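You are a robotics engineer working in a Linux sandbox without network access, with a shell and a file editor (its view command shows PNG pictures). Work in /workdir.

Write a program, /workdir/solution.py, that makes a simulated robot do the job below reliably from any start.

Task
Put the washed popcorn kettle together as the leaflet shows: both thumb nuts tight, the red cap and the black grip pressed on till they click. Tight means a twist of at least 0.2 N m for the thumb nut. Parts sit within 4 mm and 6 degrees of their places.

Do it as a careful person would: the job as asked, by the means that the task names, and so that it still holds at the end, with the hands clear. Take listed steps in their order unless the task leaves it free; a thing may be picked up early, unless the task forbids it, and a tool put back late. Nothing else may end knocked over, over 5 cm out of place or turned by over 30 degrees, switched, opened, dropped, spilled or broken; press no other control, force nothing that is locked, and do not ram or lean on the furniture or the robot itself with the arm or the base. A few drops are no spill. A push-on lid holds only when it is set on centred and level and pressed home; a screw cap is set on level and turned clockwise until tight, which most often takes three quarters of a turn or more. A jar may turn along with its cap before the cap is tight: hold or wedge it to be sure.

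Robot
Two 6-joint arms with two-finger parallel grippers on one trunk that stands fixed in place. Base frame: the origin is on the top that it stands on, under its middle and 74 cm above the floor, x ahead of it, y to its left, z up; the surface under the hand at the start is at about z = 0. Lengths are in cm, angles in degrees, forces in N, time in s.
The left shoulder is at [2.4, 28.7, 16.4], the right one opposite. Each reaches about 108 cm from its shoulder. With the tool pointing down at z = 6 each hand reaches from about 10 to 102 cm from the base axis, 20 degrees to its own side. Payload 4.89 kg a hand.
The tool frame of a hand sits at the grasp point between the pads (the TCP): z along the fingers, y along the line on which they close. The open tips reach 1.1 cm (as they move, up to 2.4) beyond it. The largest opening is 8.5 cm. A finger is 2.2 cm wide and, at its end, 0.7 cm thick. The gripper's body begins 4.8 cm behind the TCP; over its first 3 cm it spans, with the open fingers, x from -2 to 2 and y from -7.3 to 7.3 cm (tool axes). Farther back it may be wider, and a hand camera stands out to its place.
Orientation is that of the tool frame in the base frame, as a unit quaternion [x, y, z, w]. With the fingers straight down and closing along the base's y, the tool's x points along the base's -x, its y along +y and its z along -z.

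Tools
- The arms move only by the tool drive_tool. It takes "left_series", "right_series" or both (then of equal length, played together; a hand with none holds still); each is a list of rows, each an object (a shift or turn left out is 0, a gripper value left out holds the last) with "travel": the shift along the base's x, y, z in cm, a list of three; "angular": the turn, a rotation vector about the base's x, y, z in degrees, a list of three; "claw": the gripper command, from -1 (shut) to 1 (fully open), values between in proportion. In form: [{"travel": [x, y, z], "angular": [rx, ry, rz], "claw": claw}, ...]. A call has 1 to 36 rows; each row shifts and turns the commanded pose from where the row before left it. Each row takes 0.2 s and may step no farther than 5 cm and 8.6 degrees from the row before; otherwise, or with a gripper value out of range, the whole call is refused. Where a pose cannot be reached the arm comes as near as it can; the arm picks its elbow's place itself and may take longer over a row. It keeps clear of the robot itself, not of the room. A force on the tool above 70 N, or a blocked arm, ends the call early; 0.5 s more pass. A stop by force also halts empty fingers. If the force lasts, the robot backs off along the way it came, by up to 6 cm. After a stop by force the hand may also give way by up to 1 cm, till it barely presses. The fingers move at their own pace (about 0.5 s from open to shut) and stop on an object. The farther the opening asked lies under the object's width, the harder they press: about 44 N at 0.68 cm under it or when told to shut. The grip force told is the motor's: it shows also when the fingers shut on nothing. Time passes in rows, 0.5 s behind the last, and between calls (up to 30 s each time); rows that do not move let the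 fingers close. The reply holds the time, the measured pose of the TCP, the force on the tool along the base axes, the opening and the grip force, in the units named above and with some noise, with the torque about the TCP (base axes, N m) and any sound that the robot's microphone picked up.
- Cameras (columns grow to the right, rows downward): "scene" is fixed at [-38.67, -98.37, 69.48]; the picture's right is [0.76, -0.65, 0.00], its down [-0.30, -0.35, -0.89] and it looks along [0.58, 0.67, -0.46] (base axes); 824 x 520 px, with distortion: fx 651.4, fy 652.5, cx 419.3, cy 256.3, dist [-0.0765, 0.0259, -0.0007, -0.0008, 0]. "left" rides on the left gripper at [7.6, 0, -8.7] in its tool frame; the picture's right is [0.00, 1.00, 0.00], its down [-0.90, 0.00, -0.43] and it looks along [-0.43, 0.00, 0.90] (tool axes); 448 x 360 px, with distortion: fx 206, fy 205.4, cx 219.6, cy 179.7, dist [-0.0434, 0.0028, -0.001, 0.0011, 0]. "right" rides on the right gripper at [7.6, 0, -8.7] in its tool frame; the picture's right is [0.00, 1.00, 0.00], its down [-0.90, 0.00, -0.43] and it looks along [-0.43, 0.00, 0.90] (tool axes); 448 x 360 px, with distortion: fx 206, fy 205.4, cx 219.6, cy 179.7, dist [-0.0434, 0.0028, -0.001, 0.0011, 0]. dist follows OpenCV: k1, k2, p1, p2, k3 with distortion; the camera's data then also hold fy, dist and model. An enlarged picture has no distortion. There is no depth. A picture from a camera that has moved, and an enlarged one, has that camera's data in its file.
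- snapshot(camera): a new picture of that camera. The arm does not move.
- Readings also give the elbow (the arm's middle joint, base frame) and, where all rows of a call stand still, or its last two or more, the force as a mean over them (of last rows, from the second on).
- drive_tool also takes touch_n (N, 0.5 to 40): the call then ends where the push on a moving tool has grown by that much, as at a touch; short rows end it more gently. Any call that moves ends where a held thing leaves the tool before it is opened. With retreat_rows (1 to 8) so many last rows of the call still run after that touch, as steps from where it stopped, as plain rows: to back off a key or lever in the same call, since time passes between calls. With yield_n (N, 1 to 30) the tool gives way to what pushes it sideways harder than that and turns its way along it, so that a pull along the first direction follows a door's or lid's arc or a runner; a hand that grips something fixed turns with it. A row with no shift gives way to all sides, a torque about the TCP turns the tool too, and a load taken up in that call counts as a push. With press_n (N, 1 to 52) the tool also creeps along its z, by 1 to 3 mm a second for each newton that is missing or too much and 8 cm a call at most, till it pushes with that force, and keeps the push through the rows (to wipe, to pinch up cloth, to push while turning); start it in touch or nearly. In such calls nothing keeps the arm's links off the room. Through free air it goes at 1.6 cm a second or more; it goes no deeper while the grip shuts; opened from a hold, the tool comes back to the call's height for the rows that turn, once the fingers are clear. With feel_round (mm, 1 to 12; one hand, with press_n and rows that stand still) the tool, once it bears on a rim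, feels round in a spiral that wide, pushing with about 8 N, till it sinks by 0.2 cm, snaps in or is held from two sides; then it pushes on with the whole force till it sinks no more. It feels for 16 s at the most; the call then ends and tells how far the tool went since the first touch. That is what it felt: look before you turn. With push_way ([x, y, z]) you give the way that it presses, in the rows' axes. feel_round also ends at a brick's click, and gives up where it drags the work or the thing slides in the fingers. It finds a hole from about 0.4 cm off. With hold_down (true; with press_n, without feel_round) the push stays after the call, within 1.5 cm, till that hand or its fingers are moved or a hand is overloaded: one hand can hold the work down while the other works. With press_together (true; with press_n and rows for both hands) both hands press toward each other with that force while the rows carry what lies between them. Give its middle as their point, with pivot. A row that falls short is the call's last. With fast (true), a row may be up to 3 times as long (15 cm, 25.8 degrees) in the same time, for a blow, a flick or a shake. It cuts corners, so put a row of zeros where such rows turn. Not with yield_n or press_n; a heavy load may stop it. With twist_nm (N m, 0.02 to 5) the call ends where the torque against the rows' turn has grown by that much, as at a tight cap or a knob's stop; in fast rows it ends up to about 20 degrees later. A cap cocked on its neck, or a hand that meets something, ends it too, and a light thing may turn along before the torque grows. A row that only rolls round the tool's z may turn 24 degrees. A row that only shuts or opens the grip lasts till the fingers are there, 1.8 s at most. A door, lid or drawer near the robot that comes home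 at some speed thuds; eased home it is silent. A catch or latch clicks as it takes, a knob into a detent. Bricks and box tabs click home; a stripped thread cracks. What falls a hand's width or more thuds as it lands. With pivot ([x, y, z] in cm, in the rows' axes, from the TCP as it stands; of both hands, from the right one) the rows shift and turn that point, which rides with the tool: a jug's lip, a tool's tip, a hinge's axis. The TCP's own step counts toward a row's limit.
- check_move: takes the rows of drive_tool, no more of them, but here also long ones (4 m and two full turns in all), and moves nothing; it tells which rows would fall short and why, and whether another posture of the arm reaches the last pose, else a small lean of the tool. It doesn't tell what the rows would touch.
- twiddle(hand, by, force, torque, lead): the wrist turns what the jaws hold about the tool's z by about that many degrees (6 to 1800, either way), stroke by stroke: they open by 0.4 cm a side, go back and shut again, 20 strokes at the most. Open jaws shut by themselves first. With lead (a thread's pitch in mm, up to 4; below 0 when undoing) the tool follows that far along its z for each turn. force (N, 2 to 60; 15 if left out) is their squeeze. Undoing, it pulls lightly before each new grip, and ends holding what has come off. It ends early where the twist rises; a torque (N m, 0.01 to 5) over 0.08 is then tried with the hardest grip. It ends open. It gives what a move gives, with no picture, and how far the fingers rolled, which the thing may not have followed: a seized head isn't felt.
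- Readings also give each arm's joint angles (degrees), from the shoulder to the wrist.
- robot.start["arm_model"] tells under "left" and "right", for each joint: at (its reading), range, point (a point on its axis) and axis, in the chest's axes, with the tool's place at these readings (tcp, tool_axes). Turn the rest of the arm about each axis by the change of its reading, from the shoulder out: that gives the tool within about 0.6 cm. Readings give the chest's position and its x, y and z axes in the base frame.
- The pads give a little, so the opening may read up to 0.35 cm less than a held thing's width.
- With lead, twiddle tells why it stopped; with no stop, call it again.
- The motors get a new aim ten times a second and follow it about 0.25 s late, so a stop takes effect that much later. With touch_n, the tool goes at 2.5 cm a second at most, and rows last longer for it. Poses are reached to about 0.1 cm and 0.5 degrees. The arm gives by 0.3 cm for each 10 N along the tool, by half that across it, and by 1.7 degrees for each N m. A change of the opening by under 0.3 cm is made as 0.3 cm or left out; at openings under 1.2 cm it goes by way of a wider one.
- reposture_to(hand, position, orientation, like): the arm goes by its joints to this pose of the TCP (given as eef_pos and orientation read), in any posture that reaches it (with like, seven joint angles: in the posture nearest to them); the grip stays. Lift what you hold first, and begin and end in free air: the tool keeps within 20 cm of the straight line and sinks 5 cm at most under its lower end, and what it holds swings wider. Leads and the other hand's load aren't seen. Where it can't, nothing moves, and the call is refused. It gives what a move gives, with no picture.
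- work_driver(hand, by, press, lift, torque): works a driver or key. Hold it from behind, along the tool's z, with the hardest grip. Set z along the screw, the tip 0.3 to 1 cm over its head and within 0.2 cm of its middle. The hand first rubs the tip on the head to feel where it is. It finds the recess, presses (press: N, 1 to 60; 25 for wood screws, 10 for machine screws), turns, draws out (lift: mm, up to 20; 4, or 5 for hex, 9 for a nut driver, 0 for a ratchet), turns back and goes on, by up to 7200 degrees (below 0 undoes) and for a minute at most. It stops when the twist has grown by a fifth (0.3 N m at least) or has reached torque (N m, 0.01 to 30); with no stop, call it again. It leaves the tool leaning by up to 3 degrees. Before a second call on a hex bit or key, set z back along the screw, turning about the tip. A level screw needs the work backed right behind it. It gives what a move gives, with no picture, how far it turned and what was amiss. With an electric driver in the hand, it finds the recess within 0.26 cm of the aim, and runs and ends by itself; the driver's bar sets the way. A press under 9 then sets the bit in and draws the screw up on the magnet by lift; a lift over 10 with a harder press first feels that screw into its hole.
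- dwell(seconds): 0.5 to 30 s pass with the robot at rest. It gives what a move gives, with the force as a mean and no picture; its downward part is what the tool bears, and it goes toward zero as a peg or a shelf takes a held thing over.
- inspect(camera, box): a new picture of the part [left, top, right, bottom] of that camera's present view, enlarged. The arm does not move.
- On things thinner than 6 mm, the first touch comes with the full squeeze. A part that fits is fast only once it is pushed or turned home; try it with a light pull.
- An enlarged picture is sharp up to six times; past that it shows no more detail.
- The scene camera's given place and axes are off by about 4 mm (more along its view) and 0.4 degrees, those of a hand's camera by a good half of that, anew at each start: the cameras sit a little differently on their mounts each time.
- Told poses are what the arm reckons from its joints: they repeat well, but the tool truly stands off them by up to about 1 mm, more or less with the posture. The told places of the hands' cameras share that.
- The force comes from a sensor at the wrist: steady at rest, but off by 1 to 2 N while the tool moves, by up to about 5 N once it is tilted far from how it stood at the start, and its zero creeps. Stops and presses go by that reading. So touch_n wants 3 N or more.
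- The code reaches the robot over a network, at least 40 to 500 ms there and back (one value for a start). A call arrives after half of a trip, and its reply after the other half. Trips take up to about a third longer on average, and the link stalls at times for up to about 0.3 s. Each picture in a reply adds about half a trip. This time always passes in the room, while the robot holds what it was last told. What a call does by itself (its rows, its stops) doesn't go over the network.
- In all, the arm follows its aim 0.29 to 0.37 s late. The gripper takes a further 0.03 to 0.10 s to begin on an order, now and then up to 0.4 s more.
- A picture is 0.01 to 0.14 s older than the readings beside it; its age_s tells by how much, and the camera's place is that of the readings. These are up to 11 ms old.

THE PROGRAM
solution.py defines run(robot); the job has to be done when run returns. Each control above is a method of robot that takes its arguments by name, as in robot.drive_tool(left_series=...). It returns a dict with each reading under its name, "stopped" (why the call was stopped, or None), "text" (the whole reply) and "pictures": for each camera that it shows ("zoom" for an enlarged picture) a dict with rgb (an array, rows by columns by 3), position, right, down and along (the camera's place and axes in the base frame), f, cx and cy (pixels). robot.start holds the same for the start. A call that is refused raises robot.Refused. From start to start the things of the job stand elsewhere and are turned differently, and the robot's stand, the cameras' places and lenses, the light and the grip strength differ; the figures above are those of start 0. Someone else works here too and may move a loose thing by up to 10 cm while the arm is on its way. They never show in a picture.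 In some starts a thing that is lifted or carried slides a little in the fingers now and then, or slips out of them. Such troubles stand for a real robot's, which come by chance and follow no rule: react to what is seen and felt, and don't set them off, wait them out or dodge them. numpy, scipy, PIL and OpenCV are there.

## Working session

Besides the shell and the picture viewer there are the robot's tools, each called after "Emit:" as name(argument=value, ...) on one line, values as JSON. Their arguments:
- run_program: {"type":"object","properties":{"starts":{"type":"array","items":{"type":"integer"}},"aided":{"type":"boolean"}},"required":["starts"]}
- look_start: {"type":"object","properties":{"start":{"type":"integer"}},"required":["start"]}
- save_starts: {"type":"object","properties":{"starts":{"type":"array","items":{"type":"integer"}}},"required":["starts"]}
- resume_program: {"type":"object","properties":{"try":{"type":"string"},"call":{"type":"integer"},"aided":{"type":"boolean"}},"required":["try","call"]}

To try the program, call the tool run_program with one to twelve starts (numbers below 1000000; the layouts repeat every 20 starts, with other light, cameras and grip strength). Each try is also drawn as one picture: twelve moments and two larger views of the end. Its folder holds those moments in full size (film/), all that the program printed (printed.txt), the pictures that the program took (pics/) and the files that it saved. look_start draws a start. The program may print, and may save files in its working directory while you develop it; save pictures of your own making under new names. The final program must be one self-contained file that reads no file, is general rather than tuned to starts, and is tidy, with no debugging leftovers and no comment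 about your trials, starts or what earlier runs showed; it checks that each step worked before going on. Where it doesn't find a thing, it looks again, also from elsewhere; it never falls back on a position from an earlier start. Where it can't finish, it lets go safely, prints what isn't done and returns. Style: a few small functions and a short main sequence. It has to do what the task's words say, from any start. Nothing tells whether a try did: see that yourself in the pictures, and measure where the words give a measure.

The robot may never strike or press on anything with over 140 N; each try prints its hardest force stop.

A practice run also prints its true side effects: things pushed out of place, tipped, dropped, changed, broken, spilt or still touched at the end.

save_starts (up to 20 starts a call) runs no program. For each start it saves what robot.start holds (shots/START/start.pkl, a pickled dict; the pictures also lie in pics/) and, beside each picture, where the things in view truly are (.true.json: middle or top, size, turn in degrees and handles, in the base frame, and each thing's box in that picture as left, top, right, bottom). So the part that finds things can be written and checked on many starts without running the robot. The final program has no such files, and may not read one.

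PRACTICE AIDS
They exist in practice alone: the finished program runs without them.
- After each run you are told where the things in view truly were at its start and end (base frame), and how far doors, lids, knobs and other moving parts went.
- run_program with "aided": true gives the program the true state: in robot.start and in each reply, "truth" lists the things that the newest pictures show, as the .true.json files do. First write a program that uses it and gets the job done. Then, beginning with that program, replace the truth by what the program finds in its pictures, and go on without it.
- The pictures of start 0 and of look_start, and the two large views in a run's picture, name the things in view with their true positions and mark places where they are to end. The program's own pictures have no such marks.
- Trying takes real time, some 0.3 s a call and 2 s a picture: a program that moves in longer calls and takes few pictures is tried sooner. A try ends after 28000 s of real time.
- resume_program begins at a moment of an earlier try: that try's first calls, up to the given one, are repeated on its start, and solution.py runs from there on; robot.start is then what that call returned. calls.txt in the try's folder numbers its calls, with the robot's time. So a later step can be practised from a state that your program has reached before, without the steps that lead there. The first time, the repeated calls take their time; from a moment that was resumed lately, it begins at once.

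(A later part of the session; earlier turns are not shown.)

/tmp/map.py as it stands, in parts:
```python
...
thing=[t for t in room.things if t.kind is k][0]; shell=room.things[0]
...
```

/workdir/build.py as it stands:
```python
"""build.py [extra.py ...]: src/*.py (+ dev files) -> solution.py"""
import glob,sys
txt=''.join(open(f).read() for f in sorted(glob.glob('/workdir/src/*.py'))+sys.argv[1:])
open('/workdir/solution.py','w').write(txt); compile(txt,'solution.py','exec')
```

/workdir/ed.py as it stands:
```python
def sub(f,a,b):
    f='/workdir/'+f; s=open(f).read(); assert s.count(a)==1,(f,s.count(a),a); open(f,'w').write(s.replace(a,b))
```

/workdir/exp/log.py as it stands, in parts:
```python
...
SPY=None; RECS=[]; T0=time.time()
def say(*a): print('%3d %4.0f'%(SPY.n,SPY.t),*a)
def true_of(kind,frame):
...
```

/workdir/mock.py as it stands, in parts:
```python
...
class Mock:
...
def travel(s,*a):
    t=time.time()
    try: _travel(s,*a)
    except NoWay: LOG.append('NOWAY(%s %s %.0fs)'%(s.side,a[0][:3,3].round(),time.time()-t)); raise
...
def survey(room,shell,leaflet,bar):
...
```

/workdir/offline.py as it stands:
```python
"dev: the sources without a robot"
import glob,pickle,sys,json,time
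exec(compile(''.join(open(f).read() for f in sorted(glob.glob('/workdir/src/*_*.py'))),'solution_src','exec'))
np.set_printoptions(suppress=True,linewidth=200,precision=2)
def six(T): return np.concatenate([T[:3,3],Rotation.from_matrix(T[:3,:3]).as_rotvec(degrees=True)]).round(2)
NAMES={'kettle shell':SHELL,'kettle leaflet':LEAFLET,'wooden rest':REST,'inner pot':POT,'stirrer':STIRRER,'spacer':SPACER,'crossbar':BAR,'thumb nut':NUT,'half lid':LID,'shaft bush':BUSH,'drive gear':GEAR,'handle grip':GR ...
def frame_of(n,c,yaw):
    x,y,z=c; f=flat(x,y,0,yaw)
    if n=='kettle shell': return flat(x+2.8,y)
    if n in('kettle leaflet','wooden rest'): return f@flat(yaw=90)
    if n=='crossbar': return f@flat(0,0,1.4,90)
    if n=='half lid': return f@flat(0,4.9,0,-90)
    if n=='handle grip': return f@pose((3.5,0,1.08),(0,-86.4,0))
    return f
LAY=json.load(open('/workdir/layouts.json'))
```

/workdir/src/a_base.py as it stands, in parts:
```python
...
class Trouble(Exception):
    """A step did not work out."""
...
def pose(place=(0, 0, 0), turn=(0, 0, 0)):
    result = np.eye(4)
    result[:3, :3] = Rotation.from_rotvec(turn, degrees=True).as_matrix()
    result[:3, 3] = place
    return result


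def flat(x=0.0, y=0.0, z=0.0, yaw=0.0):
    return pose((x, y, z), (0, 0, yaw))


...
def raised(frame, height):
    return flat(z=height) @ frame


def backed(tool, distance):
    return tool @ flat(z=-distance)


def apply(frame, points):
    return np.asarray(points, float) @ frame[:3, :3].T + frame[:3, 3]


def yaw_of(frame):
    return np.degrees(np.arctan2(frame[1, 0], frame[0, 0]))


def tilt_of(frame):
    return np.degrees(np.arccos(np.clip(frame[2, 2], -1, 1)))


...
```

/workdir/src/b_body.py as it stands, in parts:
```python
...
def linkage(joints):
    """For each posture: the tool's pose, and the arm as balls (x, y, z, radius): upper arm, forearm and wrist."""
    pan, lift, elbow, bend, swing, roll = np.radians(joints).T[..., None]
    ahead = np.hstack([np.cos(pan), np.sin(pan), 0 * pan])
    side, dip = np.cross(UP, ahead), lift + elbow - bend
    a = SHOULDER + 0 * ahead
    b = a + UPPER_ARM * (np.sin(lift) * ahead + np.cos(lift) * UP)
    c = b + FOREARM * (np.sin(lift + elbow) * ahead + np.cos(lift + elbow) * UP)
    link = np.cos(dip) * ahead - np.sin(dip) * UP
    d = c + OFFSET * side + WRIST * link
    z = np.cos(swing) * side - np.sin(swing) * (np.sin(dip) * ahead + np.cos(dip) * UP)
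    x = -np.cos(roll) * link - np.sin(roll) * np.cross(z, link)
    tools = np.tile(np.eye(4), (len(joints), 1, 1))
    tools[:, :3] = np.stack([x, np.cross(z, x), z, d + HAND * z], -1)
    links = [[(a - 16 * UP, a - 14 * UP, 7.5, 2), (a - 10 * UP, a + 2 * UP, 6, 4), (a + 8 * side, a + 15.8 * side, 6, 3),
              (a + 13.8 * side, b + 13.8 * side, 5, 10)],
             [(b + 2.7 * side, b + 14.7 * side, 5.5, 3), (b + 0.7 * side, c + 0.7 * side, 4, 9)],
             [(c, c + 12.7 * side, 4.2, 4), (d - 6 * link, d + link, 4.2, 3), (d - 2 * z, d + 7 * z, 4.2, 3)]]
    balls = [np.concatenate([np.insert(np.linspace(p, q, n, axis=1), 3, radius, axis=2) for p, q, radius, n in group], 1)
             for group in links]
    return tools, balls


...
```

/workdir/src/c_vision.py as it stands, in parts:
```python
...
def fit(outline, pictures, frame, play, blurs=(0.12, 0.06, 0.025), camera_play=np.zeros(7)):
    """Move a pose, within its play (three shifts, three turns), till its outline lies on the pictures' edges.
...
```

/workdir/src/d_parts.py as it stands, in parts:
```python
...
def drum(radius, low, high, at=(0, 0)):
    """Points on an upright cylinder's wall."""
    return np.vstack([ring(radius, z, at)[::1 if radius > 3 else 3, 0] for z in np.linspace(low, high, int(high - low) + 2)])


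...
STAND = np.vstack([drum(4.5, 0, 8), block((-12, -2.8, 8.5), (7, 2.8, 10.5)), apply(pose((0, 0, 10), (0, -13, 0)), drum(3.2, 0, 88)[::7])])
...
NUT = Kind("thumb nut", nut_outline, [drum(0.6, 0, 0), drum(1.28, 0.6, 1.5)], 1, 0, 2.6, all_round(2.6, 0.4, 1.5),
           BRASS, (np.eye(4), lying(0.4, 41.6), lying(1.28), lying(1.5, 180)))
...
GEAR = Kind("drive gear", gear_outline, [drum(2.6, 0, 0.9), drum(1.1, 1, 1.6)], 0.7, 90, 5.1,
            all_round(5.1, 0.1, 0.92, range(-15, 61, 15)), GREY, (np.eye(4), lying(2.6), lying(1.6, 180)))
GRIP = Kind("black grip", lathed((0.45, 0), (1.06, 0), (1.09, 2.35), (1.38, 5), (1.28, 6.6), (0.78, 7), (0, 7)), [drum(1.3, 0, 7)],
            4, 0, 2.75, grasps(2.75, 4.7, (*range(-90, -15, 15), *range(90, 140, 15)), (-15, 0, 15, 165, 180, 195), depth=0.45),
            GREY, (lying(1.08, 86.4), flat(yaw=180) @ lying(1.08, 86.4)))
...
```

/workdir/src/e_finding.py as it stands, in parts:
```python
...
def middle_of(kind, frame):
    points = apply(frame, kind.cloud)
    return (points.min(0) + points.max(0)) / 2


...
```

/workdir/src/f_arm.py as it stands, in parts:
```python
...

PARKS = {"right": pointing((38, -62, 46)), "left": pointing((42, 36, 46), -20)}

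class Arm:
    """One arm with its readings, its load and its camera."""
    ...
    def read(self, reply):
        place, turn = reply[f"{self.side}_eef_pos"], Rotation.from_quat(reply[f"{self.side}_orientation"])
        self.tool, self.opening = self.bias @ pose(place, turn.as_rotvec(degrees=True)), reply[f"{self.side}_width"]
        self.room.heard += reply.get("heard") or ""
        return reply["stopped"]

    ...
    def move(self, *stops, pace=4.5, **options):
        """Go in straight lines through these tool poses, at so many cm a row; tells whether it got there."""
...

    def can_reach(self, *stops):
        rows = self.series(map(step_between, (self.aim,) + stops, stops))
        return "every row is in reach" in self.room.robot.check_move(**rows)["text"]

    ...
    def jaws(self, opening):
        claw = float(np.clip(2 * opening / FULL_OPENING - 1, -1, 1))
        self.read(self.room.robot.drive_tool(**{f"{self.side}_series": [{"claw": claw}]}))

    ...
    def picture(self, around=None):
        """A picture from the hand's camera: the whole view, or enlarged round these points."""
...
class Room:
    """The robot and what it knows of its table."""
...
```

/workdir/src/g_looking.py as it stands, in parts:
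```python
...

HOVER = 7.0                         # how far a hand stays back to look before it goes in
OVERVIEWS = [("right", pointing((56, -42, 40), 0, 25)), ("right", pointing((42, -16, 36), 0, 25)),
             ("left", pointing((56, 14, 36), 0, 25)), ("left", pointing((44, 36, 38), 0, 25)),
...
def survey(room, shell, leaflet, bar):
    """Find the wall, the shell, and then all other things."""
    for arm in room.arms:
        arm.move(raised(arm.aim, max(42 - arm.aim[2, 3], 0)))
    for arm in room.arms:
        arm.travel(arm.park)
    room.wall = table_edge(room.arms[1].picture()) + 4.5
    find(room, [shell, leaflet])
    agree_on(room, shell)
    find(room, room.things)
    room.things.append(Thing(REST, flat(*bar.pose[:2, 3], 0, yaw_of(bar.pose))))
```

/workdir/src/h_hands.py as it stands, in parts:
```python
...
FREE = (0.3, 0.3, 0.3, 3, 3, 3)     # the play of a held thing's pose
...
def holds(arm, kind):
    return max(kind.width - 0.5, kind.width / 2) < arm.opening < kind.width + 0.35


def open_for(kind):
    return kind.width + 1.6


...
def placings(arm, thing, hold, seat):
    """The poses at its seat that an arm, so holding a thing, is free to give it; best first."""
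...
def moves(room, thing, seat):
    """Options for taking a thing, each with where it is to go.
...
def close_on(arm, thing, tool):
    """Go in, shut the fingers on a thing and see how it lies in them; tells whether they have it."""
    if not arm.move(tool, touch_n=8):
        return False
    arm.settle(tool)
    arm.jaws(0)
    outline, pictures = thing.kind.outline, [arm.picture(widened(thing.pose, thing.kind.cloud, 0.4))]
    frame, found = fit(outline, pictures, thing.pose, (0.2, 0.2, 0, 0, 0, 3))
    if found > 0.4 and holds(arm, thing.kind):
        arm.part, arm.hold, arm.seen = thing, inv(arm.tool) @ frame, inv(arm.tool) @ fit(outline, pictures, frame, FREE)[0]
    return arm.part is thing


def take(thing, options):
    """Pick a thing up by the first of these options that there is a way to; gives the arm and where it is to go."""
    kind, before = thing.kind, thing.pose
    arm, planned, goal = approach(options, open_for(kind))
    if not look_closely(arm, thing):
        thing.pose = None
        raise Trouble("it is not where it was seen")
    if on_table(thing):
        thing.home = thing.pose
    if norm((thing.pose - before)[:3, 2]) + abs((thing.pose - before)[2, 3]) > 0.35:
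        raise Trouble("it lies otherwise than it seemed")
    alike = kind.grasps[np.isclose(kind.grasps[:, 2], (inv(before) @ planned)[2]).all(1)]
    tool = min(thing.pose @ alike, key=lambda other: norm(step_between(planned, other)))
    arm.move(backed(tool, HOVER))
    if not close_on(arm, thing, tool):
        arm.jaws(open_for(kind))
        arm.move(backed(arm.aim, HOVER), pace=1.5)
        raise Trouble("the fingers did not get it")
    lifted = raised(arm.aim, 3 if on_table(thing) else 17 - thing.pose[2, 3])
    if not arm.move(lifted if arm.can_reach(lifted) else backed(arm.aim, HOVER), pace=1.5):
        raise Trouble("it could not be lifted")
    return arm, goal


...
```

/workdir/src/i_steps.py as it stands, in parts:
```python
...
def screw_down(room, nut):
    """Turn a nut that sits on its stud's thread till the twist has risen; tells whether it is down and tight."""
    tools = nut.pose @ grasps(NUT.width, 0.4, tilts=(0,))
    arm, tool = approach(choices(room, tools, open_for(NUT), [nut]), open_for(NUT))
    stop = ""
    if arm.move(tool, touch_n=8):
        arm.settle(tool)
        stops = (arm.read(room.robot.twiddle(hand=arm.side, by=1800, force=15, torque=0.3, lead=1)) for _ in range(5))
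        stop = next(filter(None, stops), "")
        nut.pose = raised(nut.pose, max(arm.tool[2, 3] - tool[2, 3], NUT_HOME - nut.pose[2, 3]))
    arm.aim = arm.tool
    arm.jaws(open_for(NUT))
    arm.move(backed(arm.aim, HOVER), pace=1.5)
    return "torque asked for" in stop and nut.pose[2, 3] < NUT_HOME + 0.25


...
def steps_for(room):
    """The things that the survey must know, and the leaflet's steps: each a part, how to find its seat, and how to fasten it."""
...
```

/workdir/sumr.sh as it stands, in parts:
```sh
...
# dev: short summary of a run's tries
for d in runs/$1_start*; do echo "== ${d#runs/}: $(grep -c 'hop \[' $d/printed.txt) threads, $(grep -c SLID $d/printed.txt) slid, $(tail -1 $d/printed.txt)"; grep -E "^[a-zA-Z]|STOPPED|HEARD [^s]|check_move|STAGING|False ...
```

View /tmp/m.png

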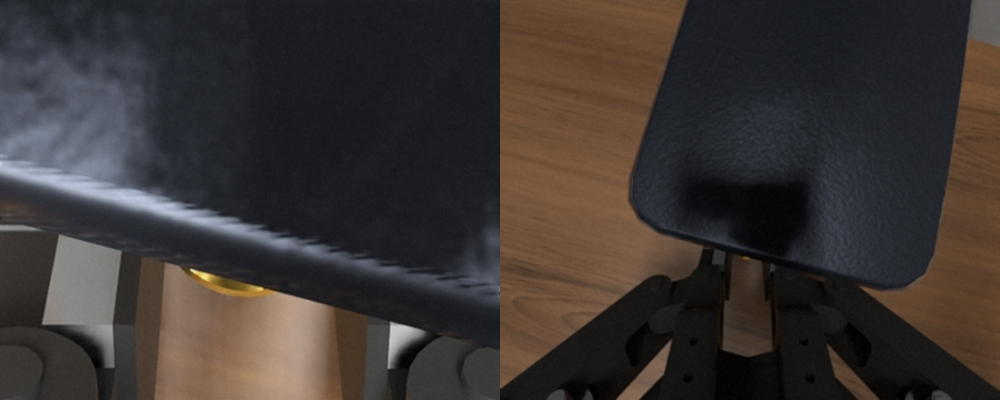

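```bash
cd /workdir && python3 - <<'E'
from ed import sub
sub('src/i_steps.py','''    arm.aim = arm.tool
    arm.jaws(open_for(NUT))
    arm.move(backed(arm.aim, HOVER), pace=1.5)
    return "torque''','''    arm.jaws(open_for(NUT))
    arm.back_off()
    return "torque''')
sub('src/i_steps.py','''    arm.aim = arm.tool
    arm.move(raised(arm.aim, HOVER), pace=0.7)
''','''    arm.back_off(pace=0.7)
''')
sub('src/h_hands.py','''        arm.move(backed(arm.aim, HOVER), pace=1.5)
        raise Trouble("the fingers''','''        arm.back_off()
        raise Trouble("the fingers''')
sub('src/h_hands.py','''    arm.move(backed(arm.aim, HOVER), pace=1.5)


def hover''','''    arm.back_off()


def hover''')
sub('src/f_arm.py','''    def can_reach(self''','''    def back_off(self, pace=1.5):
        """Draw back along the fingers; in free air the measured pose is the aimed one again."""
        self.aim = self.tool
        self.move(backed(self.aim, HOVER), backed(self.aim, HOVER), pace=pace)
        self.aim = self.tool

    def can_reach(self''')
sub('src/g_looking.py','''HOVER = 7.0                         # how far a hand stays back to look before it goes in
''','')
sub('src/f_arm.py','''PARKS = {''','''HOVER = 7.0                         # how far a hand stays back to look before it goes in
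PARKS = {''')
sub('src/b_body.py','[(c, c + 12.7 * side, 4.2, 4), (d - 6 * link, d + link, 4.2, 3),','[(c - 2 * side, c + 12.7 * side, 4.2, 5), (d - 12 * link, d + link, 4.2, 4),')
sub('src/g_looking.py','picture()) + 4.5','picture()) + 3.5')
sub('src/h_hands.py','''    """Go in, shut the fingers on a thing and see how it lies in them; tells whether they have it."""''','''    """Go in, shut the fingers on a thing and see how it lies in them; tells whether they have it.

    If a small thing is hidden from the camera there, its width alone tells.
    """''')
sub('src/h_hands.py','''    if found > 0.4 and holds(arm, thing.kind):
        arm.part, arm.hold, arm.seen = thing, inv(arm.tool) @ frame, inv(arm.tool) @ fit(outline, pictures, frame, FREE)[0]
''','''    if holds(arm, thing.kind) and (found > 0.4 or thing.kind.size < 3):
        seen = fit(outline, pictures, frame, FREE)[0] if found > 0.4 else frame
        arm.part, arm.hold, arm.seen = thing, inv(arm.tool) @ frame, inv(arm.tool) @ seen
''')
sub('exp/log.py',"def say(*a): print('%3d %4.0f'%(SPY.n,SPY.t),*a)","""LOGF=open('log.txt','w',buffering=1); _print=print
def say(*a): _print('%3d %4.0f'%(SPY.n,SPY.t),*a,file=LOGF)
def print(*a): _print(*a); _print(*a,file=LOGF)""")
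E
sed -i 's/printed.txt/log.txt/g' sumr.sh; cat /tmp/map.py; (python3 mock.py 0 1 2 3 4 5 6 7 8 9 > /tmp/mA.txt 2>&1 & python3 mock.py 10 11 12 13 14 15 16 17 18 19 > /tmp/mB.txt 2>&1; wait); cat /tmp/mA.txt /tmp/mB.txt | grep -v "^The kettle" | sed 's/pot:.*cros:[a-z0-9/]*//'
```

```text
import sys; A=sys.argv[1:]; sys.argv=sys.argv[:1]
exec(open('/tmp/e2.py').read())
room,steps=setup(100); k=NAMES[A[0]]
thing=[t for t in room.things if t.kind is k][0]; shell=room.things[0]
room.things=[t for t in room.things if t.kind in (SHELL,LEAFLET) or t is thing]
ys=np.arange(-60,61,3.)
for x in np.arange(-3,28,3.):
    row=''
    for y in ys:
        thing.pose=flat(x,y)@centred(k,k.rests[0]); r=np.ptp(k.cloud,axis=0)[0]/2
        if np.hypot(x,y)<4.5+r or np.hypot(x-6,abs(y)-42)<7.5+r: row+=' #'; continue
        T=thing.pose@k.grasps; T=T[(tip_height(k,T)>.05)&(lean(T)<.6)]
        c=np.array([strain(a,[T, backed(T, HOVER / 2), backed(T, HOVER), raised(T, 2)],open_for(k),[thing])-lean(T) for a in room.arms])
        row+=' X' if not np.isfinite(c).any() else ' '+str(int(min(9,max(0,c.min()*10-1))))
    print('%3d'%x,row,flush=True)
0 cpu 18 robot 519  nut:r15/14 nut:r45/44 lid:l15/15 lid:l0/0 bush:r14/15 gear:l15/15 grip:l18/74 cap:r15/15
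1 cpu 19 robot 535  nut:r0/0 nut:r29/30 lid:l30/30 lid:l0/0 bush:r14/14 gear:l15/14 grip:r18/74 cap:r30/29
2 cpu 24 robot 547  nut:r14/14 nut:r15/14 lid:l0/0 lid:l0/0 bush:r30/29 gear:r15/14 grip:r41/45 cap:r15/14
3 cpu 22 robot 561  nut:r0/0 nut:r14/15 lid:l15/14 lid:l0/0 bush:r30/29 gear:r15/14 grip:l26/60 cap:r15/14
4 cpu 20 robot 516  nut:r14/15 nut:r15/14 lid:l30/29 lid:l0/0 bush:r15/14 gear:l15/14 grip:l41/45 cap:r15/15
5 cpu 19 robot 544  nut:r15/14 nut:r14/14 lid:l30/29 lid:l0/0 bush:r15/14 gear:l0/0 grip:l33/119 grip:l18/74 cap:l15/14
6 cpu 20 robot 560  nut:r0/0 nut:r15/14 lid:l0/0 lid:r30/29 bush:r30/30 gear:l15/14 grip:l41/45 cap:r14/15
7 cpu 22 robot 525  nut:r0/0 nut:r14/14 lid:l30/29 lid:l0/0 bush:l0/0 gear:l15/14 grip:l56/30 cap:r0/0
8 cpu 22 robot 541  nut:r15/15 nut:l0/0 lid:l15/14 lid:l0/0 bush:r0/0 gear:r15/14 grip:l26/59 cap:r0/0
9 cpu 22 robot 583  nut:r30/29 nut:r15/14 lid:l14/14 lid:l0/0 bush:r0/0 gear:l15/14 grip:l15/90 grip:r18/74 cap:r15/15
10 cpu 20 robot 537  nut:r15/14 nut:r0/0 lid:r14/15 lid:r0/0 bush:r0/0 gear:l14/15 grip:l26/59 cap:r45/44
11 cpu 21 robot 526  nut:r30/30 nut:l0/0 lid:l15/14 lid:l0/0 bush:r14/15 gear:l15/15 grip:l41/45 cap:r15/15
12 cpu 26 robot 557  nut:r14/15 nut:r15/14 lid:l30/29 lid:l0/0 bush:r0/0 gear:r15/14 grip:l18/75 cap:r29/30
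13 cpu 21 robot 541  nut:r15/14 nut:r0/0 lid:l30/29 lid:l0/0 bush:r45/44 gear:l0/0 grip:l18/104 grip:l18/74 cap:r30/30
14 cpu 20 robot 558  nut:r15/14 nut:r15/14 lid:l45/45 lid:l14/14 bush:r15/14 gear:l14/15 grip:r41/45 cap:r15/14
15 cpu 18 robot 529  nut:r45/44 nut:r15/15 lid:l15/14 lid:l15/15 bush:r15/14 gear:l0/0 grip:l18/74 cap:l15/15
16 cpu 25 robot 546  nut:r0/0 nut:r0/0 lid:l15/15 lid:l0/0 bush:r14/14 gear:r14/14 grip:l41/45 cap:l15/14
17 cpu 19 robot 545  nut:r15/14 nut:r30/29 lid:l15/14 lid:l0/0 bush:l30/29 gear:l45/45 grip:l18/74 cap:r15/14
18 cpu 22 robot 556  nut:r15/14 nut:r15/15 lid:l14/14 lid:l0/0 bush:r15/14 gear:l45/44 grip:l18/74 cap:r45/44
19 cpu 20 robot 536  nut:r15/14 nut:r0/0 lid:l15/14 lid:l0/0 bush:r15/14 gear:r15/14 grip:l11/75 cap:r30/29
```

```bash
cd /workdir && cat mock2.py; cat /tmp/e2.py
```

```text
"dev: planning after random drops"
exec(open('/workdir/mock.py').read().split("if __name__")[0])
def sight(room,thing): return True
rng=np.random.default_rng(int(sys.argv[1]))
for n in map(int,sys.argv[2:]):
    LAYOUT=LAY[str(n%20)]; LOG=[]; room=Room(Mock()); marks,steps=steps_for(room)
    _f=find; find=lambda *a:None; Arm.travel=lambda s,g,*a:s.move(g); survey(room,*marks)
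    room.things[-1].pose=flat(*marks[2].pose[:2,3],0,yaw_of(marks[2].pose))
    for a in room.arms: a.travel(a.park)
    for thing,find_seat,_ in steps:
        seat=find_seat(); k=thing.kind; start=thing.pose
        if len(k.rests)>1:
          for rep in range(2):
            others=cKDTree(np.vstack([STAND]+[apply(o.pose,o.kind.cloud) for o in room.things if o is not thing]))
            while True:
                u=rng.uniform(0,1); xy=start[:2,3]*(1-u)+u*seat.place[:2,3]+rng.normal(0,7,2)
                rest=k.rests[rng.integers(1,len(k.rests))]
                if k is GEAR: rest=k.rests[2]
                thing.pose=flat(*xy,0,rng.uniform(0,360))@centred(k,rest)
                if others.query(apply(thing.pose,k.cloud))[0].min()>.3 and norm(xy-seat.place[:2,3])>9 and norm(xy-(6,-42))>10 and xy[1]>marks[0].pose[1,3]-62 and xy[0]<marks[1].pose[0,3]-11: break
            out='%d %-10s %s tilt %3.0f yaw %4.0f:'%(n,k.name,xy.round(),tilt_of(thing.pose),yaw_of(thing.pose@pose(turn=(0,-90,0))) if 30<tilt_of(thing.pose)<100 else 0); t0=time.time()
            for i in range(5):
                try: arm,tool,goal=next(moves(room,thing,seat)); opts=[0]
                except StopIteration as e: out+=' FAIL'; break
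                hold=inv(tool)@thing.pose; place=placings(arm,thing,hold,goal)[0]
                out+=' %s%d/%d(%d)'%(arm.side[0],round(180-tilt_of(tool)),round(180-tilt_of(place@inv(hold))),len(opts))
                if goal is seat: out+=' SEAT'; break
                out+='->%s t%d'%(place[:2,3].round(),round(tilt_of(place))); thing.pose=goal.place
            else: out+=' LOOP'
            print(out,'%.0fs'%(time.time()-t0),flush=True)
        thing.pose=seat.place
__name__='x'
exec(open('/workdir/mock.py').read())
import re
exec(open('/tmp/sc2.py').read().split('OK,BAD,same')[1].split('\n',1)[1].split("if __name__")[0])
def setup(n):
    global LAYOUT,LOG
    LAYOUT=LAY[str(int(n)%20)]; LOG=[]; r=Mock(); room=Room(r); lm,steps=steps_for(room); survey(room,*lm); return room,steps
def detail(arm,tool,op):
    G=groups([(arm.side,arm.joints([tool])[0])],hand_balls(op)); return [(k,round(float(G[k][0]),1)) for k in sorted(G,key=lambda k:G[k][0])[:3]]
if len(sys.argv)>1:
  for n in (96,98):
    room,steps=setup(n); gear=[t for t in room.things if t.kind is GEAR][0]; print(gear.pose[:3,3])
    tools=gear.pose@GEAR.grasps; tools=tools[(tip_height(GEAR,tools)>.05)&(lean(tools)<.6)]
    for arm in room.arms:
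        c=strain(arm,[tools, backed(tools, HOVER / 2), backed(tools, HOVER), raised(tools, 3)],open_for(GEAR),[gear]); print(arm.side,np.isfinite(c).sum(),np.isfinite(arm.joints(tools)).all(1).sum())
        for i in np.argsort(c)[:4]:
            if np.isfinite(c[i]): print('  %.2f'%c[i],'lean %d'%(180-tilt_of(tools[i])),arm.joints([tools[i]])[0].round(),detail(arm,tools[i],6.7),detail(arm,backed(tools[i],7),6.7))
```

```bash
cd /workdir && cat > mock3.py <<'E'
"dev: planning after someone has moved a thing"
exec(open('/workdir/mock.py').read().split("if __name__")[0])
def sight(room,thing): return True
rng=np.random.default_rng(int(sys.argv[1])); N=0
for n in map(int,sys.argv[2:]):
    LAYOUT=LAY[str(n%20)]; LOG=[]; room=Room(Mock()); marks,steps=steps_for(room)
    find=lambda *a:None; Arm.travel=lambda s,g,*a:s.move(g); survey(room,*marks); ky=marks[0].pose[1,3]; room.wall=ky+63.3
    for a in room.arms: a.travel(a.park)
    for thing,find_seat,_ in steps:
        seat=find_seat(); k=thing.kind; start=thing.pose; mid=middle_of(k,start)*(1,1,0)
        for rep in range(0 if k is BAR else 4 if k in (GRIP,GEAR) else 2):
            others=cKDTree(np.vstack([STAND[STAND[:,2]<5],drum(7.5,0,1,(6,42)),drum(7.5,0,1,(6,-42))]+[apply(o.pose,o.kind.cloud) for o in room.things if o is not thing])[:,:2])
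            for _ in range(200):
                d=apply(flat(yaw=rng.uniform(0,360)),(rng.uniform(3,10),0,0))
                thing.pose=flat(*(mid+d),rng.uniform(-25,25))@pose(-mid)@start; P=apply(thing.pose,k.cloud)
                if others.query(P[:,:2])[0].min()>.5 and others.query((mid+d)[:2])[0]>.9 and abs(P[:,1]-ky).max()<60 and norm((mid+d)[:2]-marks[0].pose[:2,3])>9: break
            else: continue
            out='%d %-10s %s edge %d yaw %4.0f:'%(n,k.name,(mid+d)[:2].round(),ky+60,yaw_of(thing.pose@pose(turn=(0,-90,0))) if k is GRIP else 0); t0=time.time(); N+=1
            for i in range(5):
                try: arm,tool,goal=next(moves(room,thing,seat))
                except StopIteration as e: out+=' FAIL'; break
                hold=inv(tool)@thing.pose; place=placings(arm,thing,hold,goal)[0]
                out+=' %s%d/%d'%(arm.side[0],round(180-tilt_of(tool)),round(180-tilt_of(place@inv(hold))))
                if goal is seat: out+=' SEAT'; break
                out+='->%s t%d'%(place[:2,3].round(),round(tilt_of(place))); thing.pose=goal.place
            else: out+=' LOOP'
            if 'SEAT' not in out or i>1: print(out,'%.0fs'%(time.time()-t0),flush=True)
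        thing.pose=seat.place
print(N,'cases')
E
(timeout 560 python3 mock3.py 1 0 1 2 3 4 5 6 7 8 9 > /tmp/mA.txt 2>&1 & timeout 560 python3 mock3.py 2 10 11 12 13 14 15 16 17 18 19 > /tmp/mB.txt 2>&1; wait); cat /tmp/mA.txt /tmp/mB.txt
```

```text
1 black grip [16. 37.] edge 53 yaw   58: FAIL 1s
2 spacer     [ 43. -32.] edge 63 yaw    0: FAIL 4s
280 cases
13 shaft bush [ 11. -44.] edge 53 yaw    0: FAIL 2s
280 cases
```

```bash
cd /workdir && rm -rf /tmp/src_033 && cp -r src /tmp/src_033 && python3 build.py exp/log.py
```

```text
(no output)
```

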